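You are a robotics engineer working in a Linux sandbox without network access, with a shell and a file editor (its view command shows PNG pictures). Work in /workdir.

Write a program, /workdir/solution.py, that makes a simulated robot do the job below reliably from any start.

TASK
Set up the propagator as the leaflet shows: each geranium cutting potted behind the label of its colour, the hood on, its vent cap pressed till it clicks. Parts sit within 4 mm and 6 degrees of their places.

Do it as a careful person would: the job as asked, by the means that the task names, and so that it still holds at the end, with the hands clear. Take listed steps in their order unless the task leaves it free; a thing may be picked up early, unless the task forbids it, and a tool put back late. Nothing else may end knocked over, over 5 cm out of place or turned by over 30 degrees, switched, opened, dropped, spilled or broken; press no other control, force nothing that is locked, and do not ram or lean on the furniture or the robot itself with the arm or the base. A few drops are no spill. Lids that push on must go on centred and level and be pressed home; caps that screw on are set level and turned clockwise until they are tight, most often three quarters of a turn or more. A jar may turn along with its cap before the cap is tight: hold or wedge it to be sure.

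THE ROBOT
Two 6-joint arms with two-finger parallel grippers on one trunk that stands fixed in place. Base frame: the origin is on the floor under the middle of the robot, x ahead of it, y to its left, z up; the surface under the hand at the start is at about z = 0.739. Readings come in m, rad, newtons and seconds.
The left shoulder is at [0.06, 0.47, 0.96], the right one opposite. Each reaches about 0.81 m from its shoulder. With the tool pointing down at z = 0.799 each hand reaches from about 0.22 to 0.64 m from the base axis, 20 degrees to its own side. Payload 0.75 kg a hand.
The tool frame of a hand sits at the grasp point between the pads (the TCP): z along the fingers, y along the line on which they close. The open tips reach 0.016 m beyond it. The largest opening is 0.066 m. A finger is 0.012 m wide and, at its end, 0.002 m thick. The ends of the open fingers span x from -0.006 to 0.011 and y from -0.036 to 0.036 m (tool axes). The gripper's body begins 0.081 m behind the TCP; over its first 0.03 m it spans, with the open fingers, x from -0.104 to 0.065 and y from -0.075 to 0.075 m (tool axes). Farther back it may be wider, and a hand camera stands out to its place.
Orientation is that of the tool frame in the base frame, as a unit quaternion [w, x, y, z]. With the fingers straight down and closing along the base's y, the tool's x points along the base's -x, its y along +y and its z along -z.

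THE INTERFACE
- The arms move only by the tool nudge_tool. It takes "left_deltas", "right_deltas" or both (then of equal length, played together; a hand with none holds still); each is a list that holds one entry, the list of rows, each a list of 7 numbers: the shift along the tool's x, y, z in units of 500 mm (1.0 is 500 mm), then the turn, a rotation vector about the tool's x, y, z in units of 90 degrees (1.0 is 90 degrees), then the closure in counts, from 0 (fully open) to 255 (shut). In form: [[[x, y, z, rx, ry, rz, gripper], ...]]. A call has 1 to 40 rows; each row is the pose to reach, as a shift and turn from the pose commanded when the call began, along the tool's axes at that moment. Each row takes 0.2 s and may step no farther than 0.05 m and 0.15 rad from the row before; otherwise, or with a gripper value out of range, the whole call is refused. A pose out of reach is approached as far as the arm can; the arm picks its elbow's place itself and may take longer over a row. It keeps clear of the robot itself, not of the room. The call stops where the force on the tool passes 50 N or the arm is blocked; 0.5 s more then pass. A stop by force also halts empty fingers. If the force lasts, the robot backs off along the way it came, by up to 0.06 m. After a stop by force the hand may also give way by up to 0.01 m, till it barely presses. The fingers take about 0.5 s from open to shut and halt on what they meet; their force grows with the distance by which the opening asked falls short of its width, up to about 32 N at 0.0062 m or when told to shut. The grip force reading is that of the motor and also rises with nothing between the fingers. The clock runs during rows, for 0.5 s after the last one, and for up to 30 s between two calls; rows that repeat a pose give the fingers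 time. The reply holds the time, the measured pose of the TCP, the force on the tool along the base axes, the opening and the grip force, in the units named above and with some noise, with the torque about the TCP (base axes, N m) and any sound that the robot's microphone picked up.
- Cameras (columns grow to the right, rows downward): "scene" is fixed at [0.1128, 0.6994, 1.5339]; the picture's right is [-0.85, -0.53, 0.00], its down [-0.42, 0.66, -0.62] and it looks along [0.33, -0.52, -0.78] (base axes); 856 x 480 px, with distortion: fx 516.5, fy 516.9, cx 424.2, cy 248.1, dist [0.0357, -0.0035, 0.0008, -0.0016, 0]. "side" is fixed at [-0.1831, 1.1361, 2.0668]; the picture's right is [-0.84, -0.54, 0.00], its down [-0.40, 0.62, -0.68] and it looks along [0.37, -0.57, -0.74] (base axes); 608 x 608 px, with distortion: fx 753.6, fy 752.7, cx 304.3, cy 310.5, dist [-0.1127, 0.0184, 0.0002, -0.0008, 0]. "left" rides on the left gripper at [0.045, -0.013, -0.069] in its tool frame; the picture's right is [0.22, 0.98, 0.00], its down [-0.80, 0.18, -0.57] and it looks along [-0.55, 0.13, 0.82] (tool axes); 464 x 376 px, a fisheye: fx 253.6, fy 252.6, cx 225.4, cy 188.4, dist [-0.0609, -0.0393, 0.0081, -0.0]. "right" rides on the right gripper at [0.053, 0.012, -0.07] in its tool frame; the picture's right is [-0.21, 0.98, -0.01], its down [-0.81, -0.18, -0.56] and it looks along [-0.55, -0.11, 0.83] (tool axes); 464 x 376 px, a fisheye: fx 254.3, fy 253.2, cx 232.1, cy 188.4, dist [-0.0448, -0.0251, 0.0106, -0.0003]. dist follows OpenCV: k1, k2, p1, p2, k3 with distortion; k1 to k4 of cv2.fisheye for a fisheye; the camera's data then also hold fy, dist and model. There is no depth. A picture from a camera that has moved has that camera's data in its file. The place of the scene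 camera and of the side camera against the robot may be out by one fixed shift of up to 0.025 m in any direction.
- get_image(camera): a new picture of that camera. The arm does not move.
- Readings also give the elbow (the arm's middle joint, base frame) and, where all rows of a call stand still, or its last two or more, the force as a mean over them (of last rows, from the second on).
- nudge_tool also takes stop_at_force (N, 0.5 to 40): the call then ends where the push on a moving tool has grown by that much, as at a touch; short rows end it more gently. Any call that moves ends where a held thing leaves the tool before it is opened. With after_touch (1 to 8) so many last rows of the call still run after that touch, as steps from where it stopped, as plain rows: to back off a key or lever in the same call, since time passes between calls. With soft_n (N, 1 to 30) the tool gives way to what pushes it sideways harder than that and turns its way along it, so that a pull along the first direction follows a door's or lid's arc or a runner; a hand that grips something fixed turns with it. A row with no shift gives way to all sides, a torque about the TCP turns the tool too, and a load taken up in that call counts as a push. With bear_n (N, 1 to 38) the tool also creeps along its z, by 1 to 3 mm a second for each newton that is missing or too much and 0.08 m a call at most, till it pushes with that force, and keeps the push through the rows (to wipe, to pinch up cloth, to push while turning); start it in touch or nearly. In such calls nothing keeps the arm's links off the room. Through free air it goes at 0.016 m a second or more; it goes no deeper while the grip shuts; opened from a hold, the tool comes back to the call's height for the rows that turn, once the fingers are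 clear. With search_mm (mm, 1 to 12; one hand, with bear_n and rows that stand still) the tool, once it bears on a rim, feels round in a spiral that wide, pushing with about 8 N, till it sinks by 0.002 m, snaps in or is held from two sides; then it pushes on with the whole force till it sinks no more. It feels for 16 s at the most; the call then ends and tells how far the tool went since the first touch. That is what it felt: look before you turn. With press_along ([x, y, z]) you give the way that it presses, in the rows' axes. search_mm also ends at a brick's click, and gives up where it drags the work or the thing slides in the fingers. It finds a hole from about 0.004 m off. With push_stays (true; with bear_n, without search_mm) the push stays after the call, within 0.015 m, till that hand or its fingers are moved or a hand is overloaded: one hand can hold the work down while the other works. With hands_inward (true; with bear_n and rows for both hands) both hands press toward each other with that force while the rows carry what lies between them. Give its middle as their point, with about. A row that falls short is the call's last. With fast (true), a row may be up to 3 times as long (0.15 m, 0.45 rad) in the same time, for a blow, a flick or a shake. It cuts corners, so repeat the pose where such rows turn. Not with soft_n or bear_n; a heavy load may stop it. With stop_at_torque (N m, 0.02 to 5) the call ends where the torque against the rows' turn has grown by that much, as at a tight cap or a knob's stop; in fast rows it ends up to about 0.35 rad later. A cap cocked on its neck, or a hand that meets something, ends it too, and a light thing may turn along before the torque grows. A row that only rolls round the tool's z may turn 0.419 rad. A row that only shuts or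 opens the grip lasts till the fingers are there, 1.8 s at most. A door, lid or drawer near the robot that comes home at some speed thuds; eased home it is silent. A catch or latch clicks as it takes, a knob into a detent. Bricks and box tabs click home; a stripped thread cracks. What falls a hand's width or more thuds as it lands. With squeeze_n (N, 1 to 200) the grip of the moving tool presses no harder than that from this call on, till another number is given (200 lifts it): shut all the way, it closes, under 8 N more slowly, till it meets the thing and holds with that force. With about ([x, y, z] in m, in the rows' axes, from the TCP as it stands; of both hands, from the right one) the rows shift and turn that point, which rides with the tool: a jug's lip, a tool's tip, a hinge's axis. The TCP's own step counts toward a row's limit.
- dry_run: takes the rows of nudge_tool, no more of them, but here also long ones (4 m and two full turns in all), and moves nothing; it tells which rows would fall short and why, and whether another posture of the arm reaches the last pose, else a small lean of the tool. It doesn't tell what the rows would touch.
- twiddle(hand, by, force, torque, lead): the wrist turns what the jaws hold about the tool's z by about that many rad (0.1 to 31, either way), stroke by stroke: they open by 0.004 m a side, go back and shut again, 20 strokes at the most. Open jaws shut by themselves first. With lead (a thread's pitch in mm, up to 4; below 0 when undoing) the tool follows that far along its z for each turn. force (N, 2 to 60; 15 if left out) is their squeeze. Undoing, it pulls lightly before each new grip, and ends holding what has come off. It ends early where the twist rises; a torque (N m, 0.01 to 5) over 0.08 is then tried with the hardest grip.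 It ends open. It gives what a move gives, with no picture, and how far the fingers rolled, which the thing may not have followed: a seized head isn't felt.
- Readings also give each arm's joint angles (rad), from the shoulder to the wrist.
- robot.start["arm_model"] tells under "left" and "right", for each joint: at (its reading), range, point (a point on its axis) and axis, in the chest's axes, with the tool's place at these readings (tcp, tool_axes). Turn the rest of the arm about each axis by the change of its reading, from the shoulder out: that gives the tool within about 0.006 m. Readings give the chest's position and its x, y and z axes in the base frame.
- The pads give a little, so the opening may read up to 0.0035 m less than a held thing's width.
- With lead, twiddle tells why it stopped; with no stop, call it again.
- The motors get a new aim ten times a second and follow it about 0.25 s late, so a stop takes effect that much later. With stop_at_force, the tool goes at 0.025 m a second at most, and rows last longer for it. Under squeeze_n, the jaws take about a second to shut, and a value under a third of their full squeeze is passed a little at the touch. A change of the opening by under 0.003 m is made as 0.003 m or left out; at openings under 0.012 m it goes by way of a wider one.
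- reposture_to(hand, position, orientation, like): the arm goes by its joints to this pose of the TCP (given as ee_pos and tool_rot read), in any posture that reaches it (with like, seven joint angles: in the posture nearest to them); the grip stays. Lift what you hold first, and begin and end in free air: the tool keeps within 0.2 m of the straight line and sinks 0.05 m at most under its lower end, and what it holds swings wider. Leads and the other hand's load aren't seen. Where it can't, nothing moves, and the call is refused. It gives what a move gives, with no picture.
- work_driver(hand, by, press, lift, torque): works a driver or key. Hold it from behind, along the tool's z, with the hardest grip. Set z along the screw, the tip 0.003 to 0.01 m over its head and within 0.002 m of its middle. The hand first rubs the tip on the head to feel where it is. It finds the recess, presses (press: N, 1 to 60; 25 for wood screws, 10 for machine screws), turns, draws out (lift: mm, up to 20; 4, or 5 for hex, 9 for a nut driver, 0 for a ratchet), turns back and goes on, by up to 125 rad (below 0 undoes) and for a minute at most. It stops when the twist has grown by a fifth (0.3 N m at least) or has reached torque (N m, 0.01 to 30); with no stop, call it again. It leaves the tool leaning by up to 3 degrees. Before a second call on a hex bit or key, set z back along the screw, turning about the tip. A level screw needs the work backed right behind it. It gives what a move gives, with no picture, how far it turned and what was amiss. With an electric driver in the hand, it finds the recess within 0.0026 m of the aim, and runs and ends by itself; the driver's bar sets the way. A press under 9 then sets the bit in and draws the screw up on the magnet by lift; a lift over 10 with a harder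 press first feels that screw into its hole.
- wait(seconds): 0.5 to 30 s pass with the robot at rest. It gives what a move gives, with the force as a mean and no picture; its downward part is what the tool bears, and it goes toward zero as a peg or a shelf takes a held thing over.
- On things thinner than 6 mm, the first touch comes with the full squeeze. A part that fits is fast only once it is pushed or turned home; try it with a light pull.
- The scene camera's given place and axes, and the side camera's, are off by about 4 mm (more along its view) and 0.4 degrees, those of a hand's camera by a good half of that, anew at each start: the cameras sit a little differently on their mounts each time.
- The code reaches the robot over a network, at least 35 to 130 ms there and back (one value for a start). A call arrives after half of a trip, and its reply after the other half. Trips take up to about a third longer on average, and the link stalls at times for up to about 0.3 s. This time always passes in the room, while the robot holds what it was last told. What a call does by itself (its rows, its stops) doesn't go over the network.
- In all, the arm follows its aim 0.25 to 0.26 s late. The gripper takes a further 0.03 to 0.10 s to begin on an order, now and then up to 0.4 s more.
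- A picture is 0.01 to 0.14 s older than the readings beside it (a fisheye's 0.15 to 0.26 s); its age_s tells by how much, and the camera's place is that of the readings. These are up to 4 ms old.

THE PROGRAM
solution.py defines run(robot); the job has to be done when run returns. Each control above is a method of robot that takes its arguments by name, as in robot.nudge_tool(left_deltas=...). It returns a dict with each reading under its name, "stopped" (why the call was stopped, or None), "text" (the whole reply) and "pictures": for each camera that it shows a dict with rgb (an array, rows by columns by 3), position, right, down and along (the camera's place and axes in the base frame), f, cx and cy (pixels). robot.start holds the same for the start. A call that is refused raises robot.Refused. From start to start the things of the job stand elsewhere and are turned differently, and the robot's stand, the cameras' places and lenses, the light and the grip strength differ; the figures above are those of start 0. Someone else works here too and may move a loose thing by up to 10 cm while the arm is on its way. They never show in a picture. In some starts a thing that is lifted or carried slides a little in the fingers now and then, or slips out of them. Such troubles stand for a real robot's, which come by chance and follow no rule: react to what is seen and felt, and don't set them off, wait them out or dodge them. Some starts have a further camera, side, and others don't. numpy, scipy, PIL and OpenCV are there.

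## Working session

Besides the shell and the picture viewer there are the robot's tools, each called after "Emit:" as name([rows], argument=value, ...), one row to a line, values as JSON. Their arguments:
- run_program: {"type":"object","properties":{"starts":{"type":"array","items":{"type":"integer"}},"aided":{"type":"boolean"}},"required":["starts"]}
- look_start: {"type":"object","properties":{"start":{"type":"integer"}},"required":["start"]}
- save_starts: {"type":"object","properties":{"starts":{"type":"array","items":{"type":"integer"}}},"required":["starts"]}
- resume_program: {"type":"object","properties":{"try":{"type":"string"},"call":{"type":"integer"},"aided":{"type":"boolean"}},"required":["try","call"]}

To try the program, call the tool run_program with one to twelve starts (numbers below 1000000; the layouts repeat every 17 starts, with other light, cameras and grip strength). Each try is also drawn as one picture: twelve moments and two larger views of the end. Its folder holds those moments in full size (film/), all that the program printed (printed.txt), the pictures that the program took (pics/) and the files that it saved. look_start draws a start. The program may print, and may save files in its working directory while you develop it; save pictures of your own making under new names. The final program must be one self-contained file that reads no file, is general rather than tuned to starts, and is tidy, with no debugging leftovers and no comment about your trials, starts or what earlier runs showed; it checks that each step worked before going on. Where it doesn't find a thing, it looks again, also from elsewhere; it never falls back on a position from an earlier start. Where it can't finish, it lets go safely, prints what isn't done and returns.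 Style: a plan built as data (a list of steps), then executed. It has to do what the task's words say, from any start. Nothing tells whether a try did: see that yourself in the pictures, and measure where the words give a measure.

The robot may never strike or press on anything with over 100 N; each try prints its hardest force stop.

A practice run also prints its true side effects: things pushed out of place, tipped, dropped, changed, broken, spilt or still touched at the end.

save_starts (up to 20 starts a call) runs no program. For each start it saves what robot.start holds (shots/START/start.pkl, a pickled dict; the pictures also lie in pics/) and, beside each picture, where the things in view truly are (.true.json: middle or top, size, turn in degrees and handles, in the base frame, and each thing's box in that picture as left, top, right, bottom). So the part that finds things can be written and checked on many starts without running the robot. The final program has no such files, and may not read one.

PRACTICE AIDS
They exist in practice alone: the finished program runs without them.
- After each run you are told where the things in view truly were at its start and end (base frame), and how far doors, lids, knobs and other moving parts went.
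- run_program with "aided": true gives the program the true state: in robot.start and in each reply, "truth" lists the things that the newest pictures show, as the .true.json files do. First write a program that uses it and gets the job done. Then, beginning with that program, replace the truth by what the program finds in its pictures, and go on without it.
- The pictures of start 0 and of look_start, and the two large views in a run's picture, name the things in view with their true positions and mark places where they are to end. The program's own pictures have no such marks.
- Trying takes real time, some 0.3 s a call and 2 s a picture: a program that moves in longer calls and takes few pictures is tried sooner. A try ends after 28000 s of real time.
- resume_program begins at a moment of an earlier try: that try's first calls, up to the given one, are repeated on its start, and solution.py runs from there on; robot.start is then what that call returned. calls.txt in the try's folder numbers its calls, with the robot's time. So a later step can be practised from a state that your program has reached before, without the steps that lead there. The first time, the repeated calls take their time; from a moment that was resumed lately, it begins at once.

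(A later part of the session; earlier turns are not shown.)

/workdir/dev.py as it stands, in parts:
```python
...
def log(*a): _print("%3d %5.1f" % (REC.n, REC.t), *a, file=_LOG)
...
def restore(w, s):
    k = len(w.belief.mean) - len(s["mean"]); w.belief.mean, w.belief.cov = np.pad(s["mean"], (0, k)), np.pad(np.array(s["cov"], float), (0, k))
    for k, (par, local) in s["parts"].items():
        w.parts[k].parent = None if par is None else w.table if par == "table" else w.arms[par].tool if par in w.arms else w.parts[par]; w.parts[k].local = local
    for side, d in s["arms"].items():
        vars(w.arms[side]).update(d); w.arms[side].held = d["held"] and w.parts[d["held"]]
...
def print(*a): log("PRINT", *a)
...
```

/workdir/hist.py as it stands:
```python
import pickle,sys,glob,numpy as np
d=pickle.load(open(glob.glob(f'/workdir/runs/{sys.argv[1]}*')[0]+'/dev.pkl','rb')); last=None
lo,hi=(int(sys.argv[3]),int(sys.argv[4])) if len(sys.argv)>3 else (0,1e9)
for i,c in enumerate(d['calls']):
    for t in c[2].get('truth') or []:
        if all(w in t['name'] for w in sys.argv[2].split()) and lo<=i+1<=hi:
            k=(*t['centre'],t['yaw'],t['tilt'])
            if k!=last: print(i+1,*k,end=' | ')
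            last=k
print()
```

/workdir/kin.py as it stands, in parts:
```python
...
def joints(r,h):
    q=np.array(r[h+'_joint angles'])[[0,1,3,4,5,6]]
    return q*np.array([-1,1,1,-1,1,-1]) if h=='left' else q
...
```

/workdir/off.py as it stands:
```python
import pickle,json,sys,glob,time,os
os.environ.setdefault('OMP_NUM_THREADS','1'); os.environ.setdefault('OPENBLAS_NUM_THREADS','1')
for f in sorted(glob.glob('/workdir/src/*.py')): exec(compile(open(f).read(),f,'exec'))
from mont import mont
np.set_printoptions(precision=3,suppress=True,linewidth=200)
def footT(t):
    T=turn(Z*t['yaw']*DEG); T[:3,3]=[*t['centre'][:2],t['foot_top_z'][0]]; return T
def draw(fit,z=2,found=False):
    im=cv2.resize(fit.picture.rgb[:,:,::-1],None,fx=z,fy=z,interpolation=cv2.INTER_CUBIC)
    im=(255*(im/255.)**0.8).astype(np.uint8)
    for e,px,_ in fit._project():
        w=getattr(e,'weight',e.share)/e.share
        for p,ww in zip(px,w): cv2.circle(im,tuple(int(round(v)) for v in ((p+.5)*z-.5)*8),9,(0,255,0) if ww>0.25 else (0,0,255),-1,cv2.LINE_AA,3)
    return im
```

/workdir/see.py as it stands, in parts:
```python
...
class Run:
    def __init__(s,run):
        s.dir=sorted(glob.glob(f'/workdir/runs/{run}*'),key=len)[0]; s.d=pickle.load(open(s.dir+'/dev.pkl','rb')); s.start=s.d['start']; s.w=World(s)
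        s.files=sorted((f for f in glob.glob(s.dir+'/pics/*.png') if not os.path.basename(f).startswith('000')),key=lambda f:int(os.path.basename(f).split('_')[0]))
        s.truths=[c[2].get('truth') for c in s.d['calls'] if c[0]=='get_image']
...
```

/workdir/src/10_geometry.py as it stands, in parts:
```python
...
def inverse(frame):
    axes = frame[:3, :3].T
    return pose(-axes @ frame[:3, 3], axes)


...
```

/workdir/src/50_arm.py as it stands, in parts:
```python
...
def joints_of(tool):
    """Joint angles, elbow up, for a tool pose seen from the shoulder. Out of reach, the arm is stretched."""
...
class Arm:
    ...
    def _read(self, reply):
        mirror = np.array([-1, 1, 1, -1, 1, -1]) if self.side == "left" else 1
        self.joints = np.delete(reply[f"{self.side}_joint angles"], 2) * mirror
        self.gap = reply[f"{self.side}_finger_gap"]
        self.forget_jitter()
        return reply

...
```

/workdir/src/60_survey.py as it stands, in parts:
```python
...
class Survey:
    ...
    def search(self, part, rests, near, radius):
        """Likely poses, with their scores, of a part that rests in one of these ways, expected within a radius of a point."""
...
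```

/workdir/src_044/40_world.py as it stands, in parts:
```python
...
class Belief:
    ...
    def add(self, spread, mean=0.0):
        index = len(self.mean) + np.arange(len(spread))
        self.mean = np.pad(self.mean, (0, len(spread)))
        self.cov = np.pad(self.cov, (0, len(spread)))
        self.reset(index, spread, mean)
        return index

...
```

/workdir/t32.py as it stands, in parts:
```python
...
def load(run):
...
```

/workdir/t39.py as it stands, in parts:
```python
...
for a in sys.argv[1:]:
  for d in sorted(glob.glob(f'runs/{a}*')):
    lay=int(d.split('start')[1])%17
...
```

Emit:
run_program(starts=[141,143,139,135], aided=true)

```text
start 141: the program ran to its end; ended at 972 s after 519 calls; force stops 0; side effects: none; picture: runs/045_start141/film.png
truly, at the start (base frame, m): propagator base middle [0.487, 0.284, 0.768], turned -88.0 degrees; pot grid middle [0.322, 0.308, 0.75], turned -88.0 degrees; clay pot middle [0.279, 0.504, 0.771], turned -72.0 degrees; red geranium cutting middle [0.509, 0.084, 0.794], turned -85.0 degrees; red plant label middle [0.643, 0.616, 0.78], turned -86.0 degrees; clay pot middle [0.261, 0.619, 0.771], turned -59.0 degrees; white geranium cutting middle [0.295, 0.108, 0.794], turned -36.0 degrees; white plant label middle [0.637, 0.559, 0.78], turned -94.0 degrees; clay pot middle [0.438, 0.483, 0.771], turned -105.0 degrees; pink geranium cutting middle [0.333, -0.028, 0.794], turned -130.0 degrees; pink plant label middle [0.637, 0.521, 0.78], turned -81.0 degrees; clay pot middle [0.372, 0.581, 0.771], turned -121.0 degrees; purple geranium cutting middle [0.502, 0.006, 0.794], turned -120.0 degrees; purple plant label middle [0.643, 0.697, 0.78], turned -81.0 degrees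; clear hood middle [0.641, 0.293, 0.801], turned -77.0 degrees; vent cap middle [0.58, 0.117, 0.755], turned 37.0 degrees
truly, at the end (base frame, m): propagator base middle [0.481, 0.285, 0.768], turned -88.0 degrees; pot grid middle [0.482, 0.284, 0.776], turned -88.0 degrees; clay pot middle [0.496, 0.188, 0.778], turned -175.0 degrees; red geranium cutting middle [0.487, 0.383, 0.805], turned -91.0 degrees; red plant label middle [0.444, 0.38, 0.783], turned -88.0 degrees; clay pot middle [0.489, 0.382, 0.778], turned -144.0 degrees; white geranium cutting middle [0.49, 0.316, 0.805], turned -29.0 degrees; white plant label middle [0.447, 0.316, 0.783], turned 92.0 degrees; clay pot middle [0.494, 0.253, 0.778], turned 3.0 degrees; pink geranium cutting middle [0.496, 0.252, 0.805], turned -142.0 degrees; pink plant label middle [0.448, 0.252, 0.783], turned -88.0 degrees; clay pot middle [0.492, 0.317, 0.778], turned 167.0 degrees; purple geranium cutting middle [0.498, 0.189, 0.805], turned -21.0 degrees; purple plant label middle [0.451, 0.187, 0.783], turned -88.0 degrees; clear hood middle [0.481, 0.284, 0.839], turned 92.0 degrees; vent cap middle [0.478, 0.37, 0.881], turned 100.0 degrees

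start 143: the program ran to its end; ended at 816 s after 412 calls; force stops 0; side effects: none; picture: runs/045_start143/film.png
truly, at the start (base frame, m): propagator base middle [0.525, 0.185, 0.766], turned -98.0 degrees; pot grid middle [0.37, 0.246, 0.748], turned -95.0 degrees; clay pot middle [0.394, 0.457, 0.769], turned -109.0 degrees; red geranium cutting middle [0.437, -0.033, 0.792], turned -91.0 degrees; red plant label middle [0.622, 0.457, 0.778], turned 99.0 degrees; clay pot middle [0.413, 0.548, 0.769], turned -86.0 degrees; white geranium cutting middle [0.317, -0.089, 0.792], turned -104.0 degrees; white plant label middle [0.652, 0.425, 0.778], turned 103.0 degrees; clay pot middle [0.475, 0.412, 0.769], turned -104.0 degrees; pink geranium cutting middle [0.335, 0.0, 0.792], turned 158.0 degrees; pink plant label middle [0.645, 0.566, 0.778], turned 103.0 degrees; clay pot middle [0.5, 0.526, 0.769], turned -83.0 degrees; purple geranium cutting middle [0.486, -0.102, 0.792], turned -68.0 degrees; purple plant label middle [0.623, 0.508, 0.778], turned 97.0 degrees; clear hood middle [0.676, 0.165, 0.799], turned -104.0 degrees; vent cap middle [0.519, -0.005, 0.752], turned -93.0 degrees
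truly, at the end (base frame, m): propagator base middle [0.524, 0.184, 0.766], turned -98.0 degrees; pot grid middle [0.524, 0.185, 0.774], turned -98.0 degrees; clay pot middle [0.53, 0.151, 0.776], turned 18.0 degrees; red geranium cutting middle [0.546, 0.28, 0.804], turned -94.0 degrees; red plant label middle [0.503, 0.287, 0.781], turned 82.0 degrees; clay pot middle [0.522, 0.086, 0.776], turned -80.0 degrees; white geranium cutting middle [0.541, 0.217, 0.804], turned -126.0 degrees; white plant label middle [0.687, 0.429, 0.748], turned 96.0 degrees; clay pot middle [0.539, 0.215, 0.776], turned -154.0 degrees; pink geranium cutting middle [0.531, 0.15, 0.804], turned 152.0 degrees; pink plant label middle [0.485, 0.157, 0.781], turned 82.0 degrees; clay pot middle [0.548, 0.279, 0.776], turned -149.0 degrees; purple geranium cutting middle [0.522, 0.088, 0.804], turned -3.0 degrees; purple plant label middle [0.594, 0.507, 0.748], turned 95.0 degrees; clear hood middle [0.392, 0.299, 0.799], turned -103.0 degrees; vent cap middle [0.519, -0.005, 0.752], turned -93.0 degrees

start 139: the program ran to its end; ended at 524 s after 244 calls; force stops 0; side effects: none; picture: runs/045_start139/film.png
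truly, at the start (base frame, m): propagator base middle [0.501, 0.128, 0.769], turned -86.0 degrees; pot grid middle [0.356, 0.111, 0.75], turned -91.0 degrees; clay pot middle [0.33, 0.309, 0.772], turned -77.0 degrees; red geranium cutting middle [0.485, -0.154, 0.795], turned -123.0 degrees; red plant label middle [0.605, 0.401, 0.782], turned -133.0 degrees; clay pot middle [0.325, 0.464, 0.772], turned -55.0 degrees; white geranium cutting middle [0.424, -0.177, 0.795], turned -61.0 degrees; white plant label middle [0.535, 0.327, 0.782], turned 51.0 degrees; clay pot middle [0.459, 0.365, 0.772], turned -165.0 degrees; pink geranium cutting middle [0.434, -0.094, 0.795], turned -73.0 degrees; pink plant label middle [0.556, 0.372, 0.782], turned -123.0 degrees; clay pot middle [0.43, 0.452, 0.772], turned -85.0 degrees; purple geranium cutting middle [0.344, -0.085, 0.795], turned -105.0 degrees; purple plant label middle [0.627, 0.437, 0.782], turned 62.0 degrees; clear hood middle [0.652, 0.111, 0.802], turned -86.0 degrees; vent cap middle [0.632, -0.142, 0.755], turned -84.0 degrees
truly, at the end (base frame, m): propagator base middle [0.5, 0.127, 0.769], turned -86.0 degrees; pot grid middle [0.501, 0.126, 0.778], turned -86.0 degrees; clay pot middle [0.515, 0.093, 0.779], turned -132.0 degrees; red geranium cutting middle [0.485, -0.154, 0.795], turned -123.0 degrees; red plant label middle [0.605, 0.401, 0.782], turned -133.0 degrees; clay pot middle [0.51, 0.16, 0.779], turned -141.0 degrees; white geranium cutting middle [0.424, -0.177, 0.795], turned -61.0 degrees; white plant label middle [0.535, 0.327, 0.782], turned 51.0 degrees; clay pot middle [0.506, 0.225, 0.779], turned 156.0 degrees; pink geranium cutting middle [0.434, -0.094, 0.795],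 turned -73.0 degrees; pink plant label middle [0.556, 0.372, 0.782], turned -123.0 degrees; clay pot middle [0.519, 0.028, 0.779], turned -21.0 degrees; purple geranium cutting middle [0.344, -0.085, 0.795], turned -105.0 degrees; purple plant label middle [0.627, 0.437, 0.782], turned 62.0 degrees; clear hood middle [0.349, 0.118, 0.802], turned -86.0 degrees; vent cap middle [0.632, -0.142, 0.755], turned -84.0 degrees

start 135: the program ran to its end; ended at 221 s after 135 calls; force stops 0; side effects: none; picture: runs/045_start135/film.png
truly, at the start (base frame, m): propagator base middle [0.465, 0.279, 0.758], turned -87.0 degrees; pot grid middle [0.329, 0.276, 0.739], turned -91.0 degrees; clay pot middle [0.259, 0.513, 0.761], turned -116.0 degrees; red geranium cutting middle [0.447, 0.05, 0.785], turned -64.0 degrees; red plant label middle [0.587, 0.574, 0.771], turned -73.0 degrees; clay pot middle [0.306, 0.613, 0.761], turned -84.0 degrees; white geranium cutting middle [0.492, -0.059, 0.785], turned 46.0 degrees; white plant label middle [0.607, 0.665, 0.771], turned 96.0 degrees; clay pot middle [0.425, 0.513, 0.761], turned -88.0 degrees; pink geranium cutting middle [0.367, 0.084, 0.785], turned -124.0 degrees; pink plant label middle [0.58, 0.627, 0.771], turned -84.0 degrees; clay pot middle [0.451, 0.592, 0.761], turned -101.0 degrees; purple geranium cutting middle [0.332, -0.05, 0.785], turned -113.0 degrees; purple plant label middle [0.588, 0.525, 0.771], turned -99.0 degrees; clear hood middle [0.607, 0.292, 0.792], turned -86.0 degrees; vent cap middle [0.597, 0.077, 0.744], turned -53.0 degrees
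truly, at the end (base frame, m): propagator base middle [0.464, 0.279, 0.758], turned -87.0 degrees; pot grid middle [0.464, 0.279, 0.767], turned -87.0 degrees; clay pot middle [0.259, 0.513, 0.761], turned -116.0 degrees; red geranium cutting middle [0.447, 0.05, 0.785], turned -64.0 degrees; red plant label middle [0.587, 0.574, 0.771], turned -73.0 degrees; clay pot middle [0.306, 0.613, 0.761], turned -84.0 degrees; white geranium cutting middle [0.492, -0.059, 0.785], turned 46.0 degrees; white plant label middle [0.607, 0.665, 0.771], turned 96.0 degrees; clay pot middle [0.425, 0.513, 0.761], turned -88.0 degrees; pink geranium cutting middle [0.367, 0.084, 0.785], turned -124.0 degrees; pink plant label middle [0.58, 0.627, 0.771], turned -84.0 degrees; clay pot middle [0.451, 0.592, 0.761], turned -101.0 degrees; purple geranium cutting middle [0.332, -0.05, 0.785], turned -113.0 degrees; purple plant label middle [0.588, 0.525, 0.771], turned -99.0 degrees; clear hood middle [0.607, 0.292, 0.792], turned -86.0 degrees; vent cap middle [0.597, 0.077, 0.744], turned -53.0 degrees
```

```bash
cd /workdir && python sm.py 045 | cut -c1-500
```

```text
## 045_start135 65:left hand out of reach, approached as far as the arm can: row 20 (row  | 69:seat purple pot: it found no way there; nothing moved | 75:left hand out of reach, approached as far as the arm can: row 11 (row  | 78:seat purple pot: it found no way there; nothing moved | 84:left hand out of reach, approached as far as the arm can: row 10 (row  | 87:seat purple pot: it found no way there; nothing moved | 93:left hand out of reach, approached as far as the arm can: row 11 (row  | 96:
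## 045_start139 154:relay-ho | 180:seat red cutting: no hand can get at the red cutting | 189:FIND red cutting 0.74+0.90 e4 | 189:seat red cutting: no hand can get at the red cutting | 198:FIND red cutting 0.72+0.96 e4 | 198:seat red cutting: no hand can get at the red cutting | 207:FIND red cutting 0.75+0.96 e4 | 207:seat red cutting: no hand can get at the red cutting | 216:FIND red cutting 0.74+0.94 e4 | 216:seat red cutting: no hand can get at the red cutting | 225:FIND red cutting 0.73+0.98
## 045_start141 316:ins-whla | 368:ins-pila | 421:relay-ca | 500:heard: snap | 519:The propagator is set up.
## 045_start143 156:relay-ho | 357:moved white label | 357:seat white label: no hand can get at the white label | 366:FIND white label 0.96+0.98 e3 | 366:seat white label: no hand can get at the white label | 375:FIND white label 0.98+0.98 e3 | 375:seat white label: no hand can get at the white label | 384:FIND white label 0.99+0.96 e32 | 384:seat white label: no hand can get at the white label | 393:FIND white label 0.97+0.93 e19 | 393:seat white label: no hand can get at the white label | 402:
```

```bash
cd /workdir; cat lr.sh; sh lr.sh 045_start135 56 80 . 520; sed -n 64,72p runs/045_start135/calls.txt | cut -c1-300
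```

```text
#!/bin/bash
# lr.sh RUN firstcall lastcall [grep] [width]
sed 's/  */ /g;s/^ //' /workdir/runs/$1*/log.txt | awk -v a=$2 -v b=$3 '$1>=a&&$1<=b' | grep -E "${4:-.}" | cut -d' ' -f1,3- | cut -c1-${5:-150}
56 move l [475.7 280.4 44.2] miss [-1.1 1.5 -2.4 0.2 0.3 -0. ] F [-7.5 4.3 0.4]
57 move l [475.8 281.3 42.2] miss [-2.3 0.3 -2.3 0.3 0.3 -0.1] F [ 8.1 -4.4 -5.6]
58 move l [469.9 281.7 43.1] miss [ 0.4 -0.3 -1.5 -0. 0.3 -0.1] F [ 9.6 -3.6 -6.3]
59 move l [471.4 282.3 35.8] miss [-0.6 0.4 -2.2 0. -0. 0.2] F [-6.4 2.8 -0.8]
60 move l [473.1 282.9 29.9] miss [-2. -0.1 -0.9 0. 0.2 0.1] F [-6.9 2.8 1.6]
60 INSERT grid True [-0.4 -0.7 1.3]
62 move l [472.4 282.3 109.8] miss [ 0.8 -1.5 0.6 -0.4 -0.1 -0. ] F [-0.7 -0.6 -4.4]
64 look#21 l base n2 0.93 err[-4.7 3.4 1.5] yaw-0 tilt 0/0
64 SHOWS grid True 0.99
64 SEAT grid True [0.1 0.5 0.4] 0 err[-4.3 3.3 1.3] yaw-0 tilt 0/0
64 === CHECKPOINT seat purple pot
64 ROUTE purple pot 0.4 ('left', 0, 0.0, False) 0s
65 TEXT nudge_tool left hand out of reach, approached as far as the arm can: row 20 (row 20: the arm would meet the robot's body; short by 0.012 m and 0.0 rad)
66 move l [163.4 488.3 140. ] miss [ 8.9 -1.9 3.3 0.3 -0.4 -0.3] F [ 5.5 -1.2 0.4]
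67 look#22 l purple pot n1 1.00 err[-4.7 2.4 1. ] yaw0 tilt 0/0
68 move l [172.4 486.5 143.2] miss [ 0.6 -1. -1.5 -0.1 1. -0. ] F [-6.3 0.7 -0.6]
69 PRINT seat purple pot: it found no way there; nothing moved
70 move l [172.8 485.5 141.8] miss [10. -1.6 5.6 0. -0.3 -0.5] F [-6.1 -0.4 -1.5]
72 move l [310. 670. 263.7] miss [ 0.7 -2. 2.5 0. -0.3 -0.3] F [-4.3 -3.8 -1.7]
74 ROUTE purple pot 0.4 ('left', 0, 0.0, False) 0s
75 TEXT nudge_tool left hand out of reach, approached as far as the arm can: row 11 (row 11: the arm would meet the robot's body; short by 0.008 m and 0.0 rad)
75 move l [162.8 487.7 140. ] miss [ 7.7 3.4 5.4 0.2 -0.4 1.1] F [3.9 1.4 2.4]
76 look#25 l purple pot n1 1.00 err[-5.3 1.5 0.9] yaw0 tilt 0/0
77 move l [170.6 491.2 145.5] miss [-0.2 1.3 -1.4 -0.1 0.7 0.1] F [-5.3 -3.3 -0.5]
78 PRINT seat purple pot: it found no way there; nothing moved
79 move l [170.2 492.4 144.2] miss [ 6.3 3.8 4.6 0.1 -0.4 0.5] F [-3.8 -2.2 -2.1]
64 139.1 s get_image
65 144.0 s nudge_tool
66 144.8 s nudge_tool
67 144.9 s get_image
68 146.2 s nudge_tool
69 147.6 s nudge_tool
70 148.5 s reposture_to
71 151.3 s nudge_tool
72 151.4 s get_image
```

```bash
cd /workdir && grep -c "robot's body\|would meet" runs/*/log.txt | grep -v ":0"; grep -h -o "row [0-9]*: [a-z' ]*" runs/*/log.txt | sed 's/row [0-9]*: //' | sort | uniq -c; python - <<'E'
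import glob,re,numpy as np
P=[]
for f in glob.glob('runs/0[1-4]*/log.txt'):
    for m in re.finditer(r'move (\w) \[([^\]]*)\]',open(f).read()):
        x,y,z=map(float,m[2].split()); P.append((np.hypot(x-60,y-(470 if m[1]=='l' else -470)),z,x,y,f[5:17]))
P.sort()
seen=set()
for p in P:
    if p[4] not in seen and p[0]<175: seen.add(p[4]); print('%.0f z%.0f (%.0f %.0f) %s'%p,end=' | ')
E
```

```text
runs/024_start28/log.txt:21
runs/045_start135/log.txt:8
     12 joint 
      7 the arm can't take that pose from this posture
      1 the arm is stretched
     29 the arm would meet the robot's body
103 z140 (162 487) 045_start135 | 113 z220 (151 537) 017_start33/ | 120 z140 (178 492) 019_start33/ | 147 z140 (207 478) 024_start52/ | 151 z140 (209 448) 044_start124 | 157 z140 (215 450) 024_start39/ | 157 z140 (216 484) 016_start22/ | 164 z140 (224 461) 017_start18/ | 165 z140 (225 463) 016_start18/ | 170 z140 (230 460) 014_start4/l | 170 z140 (226 432) 019_start26/ | 171 z140 (203 563) 029_start56/ | 174 z140 (220 540) 045_start141 | 
```

```bash
cd /workdir && python hist.py 045_start143 "white plant label" | cut -c1-400; python hist.py 045_start143 "purple plant label" | cut -c1-400; sh lr.sh 045_start143 156 185 "move|ROUTE|TEXT|SLIDE" 120
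```

```text
1 0.652 0.425 0.778 103.0 0 | 289 0.687 0.429 0.748 96.0 95 | 
1 0.623 0.508 0.778 97.0 0 | 289 0.595 0.507 0.748 96.0 95 | 320 0.594 0.507 0.748 95.0 95 | 
156 ROUTE hood 19.6 ('left', 50, 0, array([395., 295., 0.])) 4s
157 move l [562.5 154.3 143.8] miss [-0.1 -2.7 -0.9 -0.3 0.3 -0.2] F [ 1.1 -1.3 1.7]
160 move l [639.4 171.8 138.4] miss [-2.6 2. -3.3 0.4 0.5 0.1] F [-8.2 5.3 2.5]
162 move l [667.4 165. 114. ] miss [-0.2 -1.1 -0.5 0.2 0. -0.4] F [-7.1 4.4 2.7]
164 move l [676.4 162.8 105.6] miss [-0.1 -0.7 0.1 -0.1 0.2 0.1] F [-8.7 6.1 2. ]
165 move l [683.1 161.1 99.9] miss [-0.2 1.7 -1. 0. -0.1 0.2] F [-9.3 4.9 3.8]
168 move l [673.2 235.8 99.1] miss [ 1.4 -2. 2. -0.3 -0.3 -0.1] F [-8.6 3.6 2. ]
169 move l [673.2 235.8 139.1] miss [ 2.2 -0.7 6.9 -0.5 -0.6 -0.1] F [ 2.3 -0.6 -6.7]
171 move l [675.5 234.9 250.7] miss [-0.1 1. 0.9 -0. -0. 0.5] F [ 0.5 0.5 -6.5]
174 move l [399.2 294. 123.2] miss [ 1.1 -4.7 1.7 -0.4 0.2 -0.8] F [ 0.8 -1.1 2.1]
176 move l [399.3 294. 106.1] miss [-0.3 -1.2 -0.1 -0. 0.1 -0.4] F [ 0.3 -0.7 3.1]
177 move l [399.3 294. 97.1] miss [ 0.1 0.5 1.3 -0.3 -0.2 0.3] F [ 1.5 -0.4 3.9]
179 move l [370.2 301.6 163.8] miss [-1.3 3.5 -4.7 0.4 0.3 0.4] F [ 5.1 -4.3 -3.5]
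181 ROUTE red cutting 5.3 ('left', 28, 0.0, False) 1s
183 move l [477.3 -35.9 162. ] miss [-4.6 0.9 -2.4 0.1 0.8 -1.1] F [-5.8 7.7 0. ]
```

```bash
cd /workdir && sh lr.sh 045_start143 276 292 . 130; grep -B2 -A1 "robot's body" runs/024_start28/log.txt | sed 's/  */ /g' | cut -c1-200 | head -12; grep -l "row [0-9]*: joint\|can't take that pose" runs/*/log.txt
```

```text
277 look#75 r base n6 0.91 err[ 3.3 -5.2 1.9] yaw-0 tilt 0/0
277 COLOUR purple cutting 0.88
277 SHOWS purple cutting True -1.00
277 SEAT purple cutting True [-0. 0. 0.] 1 err[ 3.4 -6.5 3.4] yaw0 tilt 1/0
277 === CHECKPOINT seat pink label
277 ROUTE pink label 13.4 ('left', 7, 0.0, False) 0s
279 move r [ 310.1 -669.9 254.8] miss [ 2.3 2.3 4.5 -0.7 -0.9 0.1] F [ 7.2 -4. 0.6]
280 move l [601.1 625.5 140.6] miss [-1.2 -1.1 -3.5 -0.2 0.6 -0.1] F [-7.9 -3. 0.6]
281 look#76 l pink label n1 1.00 err[ 1.1 -3.1 2.1] yaw-1 tilt 0/0
283 move l [646.6 569.7 112.2] miss [ 0.9 -0.2 -2.3 0.2 0.2 0.1] F [-17.1 -3.1 -0.7]
284 look#77 l pink label n1 0.76 err[ 2.6 -3.2 1.6] yaw-0 tilt 0/0
285 move l [649.1 565.1 74.1] miss [ -3.2 0.3 -13.6 -0.2 1. 0.5] F [12.7 1.8 0.1]
286 look#78 l pink label n1 0.87 err[ 3.1 -3.4 1.7] yaw-0 tilt 0/0
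287 move l [650. 563.3 61.2] miss [-1.3 0.4 3.1 -0.1 0.3 0. ] F [-10.6 -1.7 0.3]
288 move l [650.2 562.2 52.3] miss [ 3.8 0.2 10.9 0.2 -1. -0. ] F [-2. -0.4 2. ]
289 shut gap 1.8
290 move l [660.2 561.3 100.6] miss [-3.9 -3. -7.5 -0.2 0.6 -0.2] F [ 4.2 0.9 -3.2]
291 look#79 l pink label n1 1.00 err[ 3.1 -4.8 -2.5] yaw0 tilt 2/1
291 SLIDE pink label [0 1 4] tilt 1 left 4
292 move l [656.1 558.2 205.9] miss [-25.8 -4.1 6.5 0.2 -1.1 -0.1] F [-10.3 -2.1 -0.9]
270 531.7 move l [ 159.4 -115.2 159.9] miss [ 0.5 0.4 -2.3 0.6 0.3 0.4] F [ 2. 16.5 -0.8]
271 531.7 look#77 l pink cutting n1 0.96 err[ 2.4 -1.3 1.7] yaw0 tilt 83/83
273 535.2 TEXT nudge_tool left hand out of reach, approached as far as the arm can: row 7 (row 7: the arm would meet the robot's body; short by 0.021 m and 0.0 rad)
273 535.2 move l [236.3 -61.8 57. ] miss [ 0.6 0.3 34.6 -0.4 0.2 0.1] F [-0.3 -2.5 3.9]
274 535.2 look#78 l pink cutting n1 1.00 err[ 2.5 -1.8 1.7] yaw0 tilt 84/83
275 536.8 TEXT nudge_tool left hand out of reach, approached as far as the arm can: row 4 (row 4: the arm would meet the robot's body; short by 0.011 m and 0.0 rad)
275 536.8 move l [263.8 -65.1 30.9] miss [-14.7 -0.2 57.6 -1.4 0.3 -0.6] F [-0.1 2. 3.8]
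276 536.8 look#79 l pink cutting n1 0.84 err[ 2.7 -1.8 1.8] yaw0 tilt 84/83
277 541.2 move l [273.4 -66.1 22. ] miss [-5.5 -4.4 51.8 -2.4 -0.3 -0.5] F [-2.7 7.3 4.1]
278 544.7 TEXT nudge_tool left hand out of reach, approached as far as the arm can: row 14 (row 14: the arm would meet the robot's body; short by 0.008 m and 0.0 rad)
278 544.7 move l [279.9 -66.8 15.9] miss [ -1.4 -10.6 57.7 -4. -0.7 -0.3] F [-1.3 -0.7 2.5]
--
runs/010_start11/log.txt
runs/015_start34/log.txt
runs/022_start20/log.txt
```

```bash
cd /workdir && cat > t41.py <<'E'
from see import *
r=Run(sys.argv[1])
for n in range(int(sys.argv[2]),int(sys.argv[3])):
    cam,s,_=r.d['snaps'][n]
    if cam!='left': continue
    restore(r.w,s); a=r.w.arms[cam]
    print(n,'cmd-q',((joints_of(inverse(a.shoulder)@a.command)-a.joints)*1000).round().astype(int),'dir',a.direction.round().astype(int),'lag',(a.lag*1000).round().astype(int).tolist(),'q',a.joints.round(2)[1:3])
E
python t41.py 045_start143 60 90
```

```text
60 cmd-q [  2  -4 -20   4  -3 -11] dir [ 1  1 -1  1 -1 -1] lag [[-1, -2, -6, 1, -1, -7], [-1, 5, -6, 1, -1, -7]] q [0.84 1.16]
61 cmd-q [  0 -56  -8  -2   0   0] dir [ 1 -1 -1 -1  1  1] lag [[-2, -7, 2, 1, -2, -2], [-2, 1, 2, 1, -2, -2]] q [0.85 1.06]
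62 cmd-q [  3  -2  -1 -12  -5  10] dir [ 1  1  1 -1 -1  1] lag [[0, -6, 1, -8, -2, 5], [0, 5, 1, -8, -2, 5]] q [0.61 1.29]
63 cmd-q [  4 -51  -4  -9  -1   4] dir [ 1 -1 -1  1  1 -1] lag [[1, -7, 2, -8, -1, 2], [1, 5, 2, -8, -1, 2]] q [0.57 1.32]
64 cmd-q [ -9 -41   0   7   2 -11] dir [-1 -1  1  1  1 -1] lag [[-4, -4, 3, 1, 0, -6], [-4, 6, 3, 1, 0, -6]] q [0.31 1.72]
65 cmd-q [  0 -12  14  -4 -14   2] dir [ 1  1  1 -1 -1  1] lag [[-3, -6, 14, -1, -9, -2], [-3, -1, 14, -1, -9, -2]] q [0.59 1.45]
66 cmd-q [ 1 -4 -5 -4 -1 -2] dir [ 1  1 -1 -1 -1  1] lag [[-2, -5, 8, -2, -2, -3], [-2, 3, 8, -2, -2, -3]] q [0.66 1.45]
67 cmd-q [  2 -53 -10  -2  -1  -3] dir [ 1 -1 -1 -1  1 -1] lag [[0, -8, 0, -1, -4, -1], [0, 3, 0, -1, -4, -1]] q [0.66 1.4 ]
68 cmd-q [ 2 -4 -6 -8  1  2] dir [ 1  1  1 -1 -1  1] lag [[-1, -2, -5, -4, 4, 0], [-1, 5, -5, -4, 4, 0]] q [0.7  1.12]
69 cmd-q [  3 -52  -4  -3  -8  -1] dir [ 1 -1 -1  1  1 -1] lag [[0, -5, 3, -3, -6, -3], [0, 4, 3, -3, -6, -3]] q [0.66 1.14]
76 cmd-q [ -3 -10 -13  -3   1  -2] dir [-1  1 -1 -1  1  1] lag [[-1, 0, -1, -2, 0, -5], [-1, 2, -1, -2, 0, -5]] q [0.83 0.81]
77 cmd-q [ -1 -25  20  -5 -13   2] dir [-1  1  1  0 -1  1] lag [[1, -4, 17, -4, -9, -2], [1, -10, 17, -4, -9, -2]] q [1.06 0.46]
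78 cmd-q [ -3 -34  -7  -7   5   5] dir [-1  1  1 -1 -1  1] lag [[0, -6, 1, -5, 3, 2], [0, -20, 1, -5, 3, 2]] q [1.08 0.6 ]
79 cmd-q [  0 -59   3  -3  -3   0] dir [-1 -1  1 -1  1 -1] lag [[2, -8, 9, -3, -7, 3], [2, -13, 9, -3, -7, 3]] q [1.1  0.44]
80 cmd-q [-2 -7  3 -7 -3  2] dir [-1  1  1 -1 -1  1] lag [[0, -4, 4, -5, 0, 0], [0, 2, 4, -5, 0, 0]] q [0.67 1.14]
81 cmd-q [  2 -12   8  -5  -4   3] dir [ 1  1  1 -1 -1  1] lag [[0, -4, 4, -5, 0, 0], [0, 2, 4, -5, 0, 0]] q [0.63 1.36]
82 cmd-q [  0 -49  -4  -1  -3   1] dir [ 1 -1 -1  1  1 -1] lag [[-1, -5, 6, -5, -3, 3], [-1, 1, 6, -5, -3, 3]] q [0.64 1.15]
83 cmd-q [  3   8 -46   0  18  -7] dir [ 1  1 -1 -1  0 -1] lag [[0, -2, -17, 0, 13, -2], [0, 15, -17, 0, 13, -2]] q [1.04 0.42]
84 cmd-q [ 4 -6 -2 -2 -2  1] dir [ 1  1  1  0 -1  1] lag [[1, -4, -3, -2, 3, -2], [1, 7, -3, -2, 3, -2]] q [0.82 0.92]
85 cmd-q [-3 -3 -4 -1  1  4] dir [-1  1  1 -1 -1  1] lag [[0, -4, -1, 0, 3, 0], [0, 7, -1, 0, 3, 0]] q [0.86 0.99]
86 cmd-q [  0 -55  -9   0   0  -3] dir [-1 -1 -1  1  1 -1] lag [[1, -7, 1, -2, 0, 0], [1, 4, 1, -2, 0, 0]] q [0.81 1.02]
87 cmd-q [ 1 -4 -5 -3  3  0] dir [ 0  1  1 -1 -1  1] lag [[2, -7, -1, -1, 3, -2], [2, 4, -1, -1, 3, -2]] q [0.5  1.49]
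88 cmd-q [ 2 -4  5 -8 -6  4] dir [ 1  1  1 -1 -1  1] lag [[2, -7, -1, -1, 3, -2], [2, 4, -1, -1, 3, -2]] q [0.54 1.56]
89 cmd-q [  4 -42 -10   2   0  -2] dir [ 1 -1 -1  1  1 -1] lag [[3, -4, -3, -1, 5, -2], [3, 4, -3, -1, 5, -2]] q [0.47 1.46]
```

```bash
cd /workdir && cat > t42.py <<'E'
from see import *
import re
rows=[]
for a in sys.argv[1:]:
  for d in sorted(glob.glob(f'runs/{a}*')):
    L=[re.sub(' +',' ',l).strip() for l in open(d+'/log.txt')]; C=pickle.load(open(d+'/dev.pkl','rb'))['calls']; part=None
    for i,l in enumerate(L):
        m=re.search(r'ROUTE (?:\w+ )?([a-z]+) [\d.]+ \(.(\w+)',l)
        if m: part,side=m[1],m[2]
        if 'shut gap' in l and 'miss' in L[i-1] and 'miss' in L[i+1]:
            f=lambda s:np.array(re.search(r'miss \[([^\]]*)',s)[1].split(),float)[:3]
            n=int(l.split()[0]); q=np.delete(C[n-1][2][side+'_joint angles'],2)
            rows.append((part,q[2],*f(L[i-1]),*f(L[i+1]),d[5:]))
for part in ('label','pot','cutting','hood','cap'):
    R=np.array([r[1:-1] for r in rows if r[0]==part],float)
    for lo,hi in ((0,.6),(.6,.8),(.8,1),(1,1.3),(1.3,3)):
        S=R[(R[:,0]>=lo)&(R[:,0]<hi)]
        if len(S): print(part,lo,len(S),'grip xy rms %.1f z %.1f+-%.1f max %.1f | lift xy %.1f max %.1f z %.1f+-%.1f'%(np.sqrt((S[:,1:3]**2).sum(1).mean()),S[:,3].mean(),S[:,3].std(),abs(S[:,3]).max(),np.sqrt((S[:,4:6]**2).sum(1).mean()),np.hypot(S[:,4],S[:,5]).max(),S[:,6].mean(),S[:,6].std()))
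print([(r[-1],round(r[1],2)) for r in rows if r[0]=='label' and r[1]<.8])
E
python t42.py 029 032 044 045 | sed 's/np.float64//g'; python see.py 045_start143 3 1 77r 78r 79r
```

```text
label 0.6 5 grip xy rms 2.0 z 0.7+-5.7 max 10.9 | lift xy 2.5 max 4.9 z -0.1+-4.3
label 0.8 12 grip xy rms 0.9 z -0.3+-1.2 max 2.8 | lift xy 1.5 max 2.2 z -1.3+-2.3
label 1 31 grip xy rms 1.3 z -0.3+-1.2 max 2.8 | lift xy 1.4 max 2.8 z -1.7+-1.9
label 1.3 53 grip xy rms 1.2 z -0.3+-0.9 max 2.3 | lift xy 1.7 max 3.8 z -1.8+-1.6
pot 1.3 104 grip xy rms 1.0 z -0.2+-0.7 max 1.9 | lift xy 2.2 max 4.6 z -2.0+-1.2
cutting 0.6 1 grip xy rms 0.7 z 0.4+-0.0 max 0.4 | lift xy 0.6 max 0.6 z -1.1+-0.0
cutting 0.8 6 grip xy rms 0.8 z -0.5+-0.9 max 1.5 | lift xy 1.4 max 2.4 z -1.6+-2.4
cutting 1 37 grip xy rms 1.1 z -0.2+-0.7 max 1.5 | lift xy 1.4 max 3.1 z -2.5+-1.7
cutting 1.3 79 grip xy rms 1.1 z -0.3+-0.7 max 2.5 | lift xy 1.4 max 3.8 z -2.7+-1.5
hood 0 4 grip xy rms 2.1 z -0.1+-0.7 max 1.2 | lift xy 4.0 max 6.5 z 6.0+-6.7
hood 0.6 5 grip xy rms 0.8 z -0.3+-0.9 max 1.4 | lift xy 3.5 max 6.7 z 4.8+-6.9
hood 0.8 9 grip xy rms 1.5 z -0.4+-0.4 max 1.0 | lift xy 3.6 max 6.4 z 6.1+-5.6
hood 1 8 grip xy rms 1.1 z 0.0+-0.8 max 1.5 | lift xy 2.3 max 5.2 z 4.3+-3.3
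hood 1.3 1 grip xy rms 0.8 z -0.7+-0.0 max 0.7 | lift xy 1.2 max 1.2 z 5.7+-0.0
cap 0.6 4 grip xy rms 1.5 z 0.0+-1.0 max 1.6 | lift xy 1.6 max 2.2 z -0.5+-2.1
cap 0.8 2 grip xy rms 1.7 z -0.4+-0.7 max 1.1 | lift xy 1.4 max 1.9 z -1.7+-0.6
cap 1 13 grip xy rms 1.3 z -0.2+-0.7 max 1.4 | lift xy 1.7 max 3.8 z -3.3+-2.1
cap 1.3 19 grip xy rms 0.8 z 0.2+-0.8 max 1.6 | lift xy 1.4 max 2.1 z -2.4+-1.4
[('029_start56', (0.69)), ('044_start124', (0.65)), ('044_start126', (0.61)), ('045_start141', (0.69)), ('045_start143', (0.6))]
```

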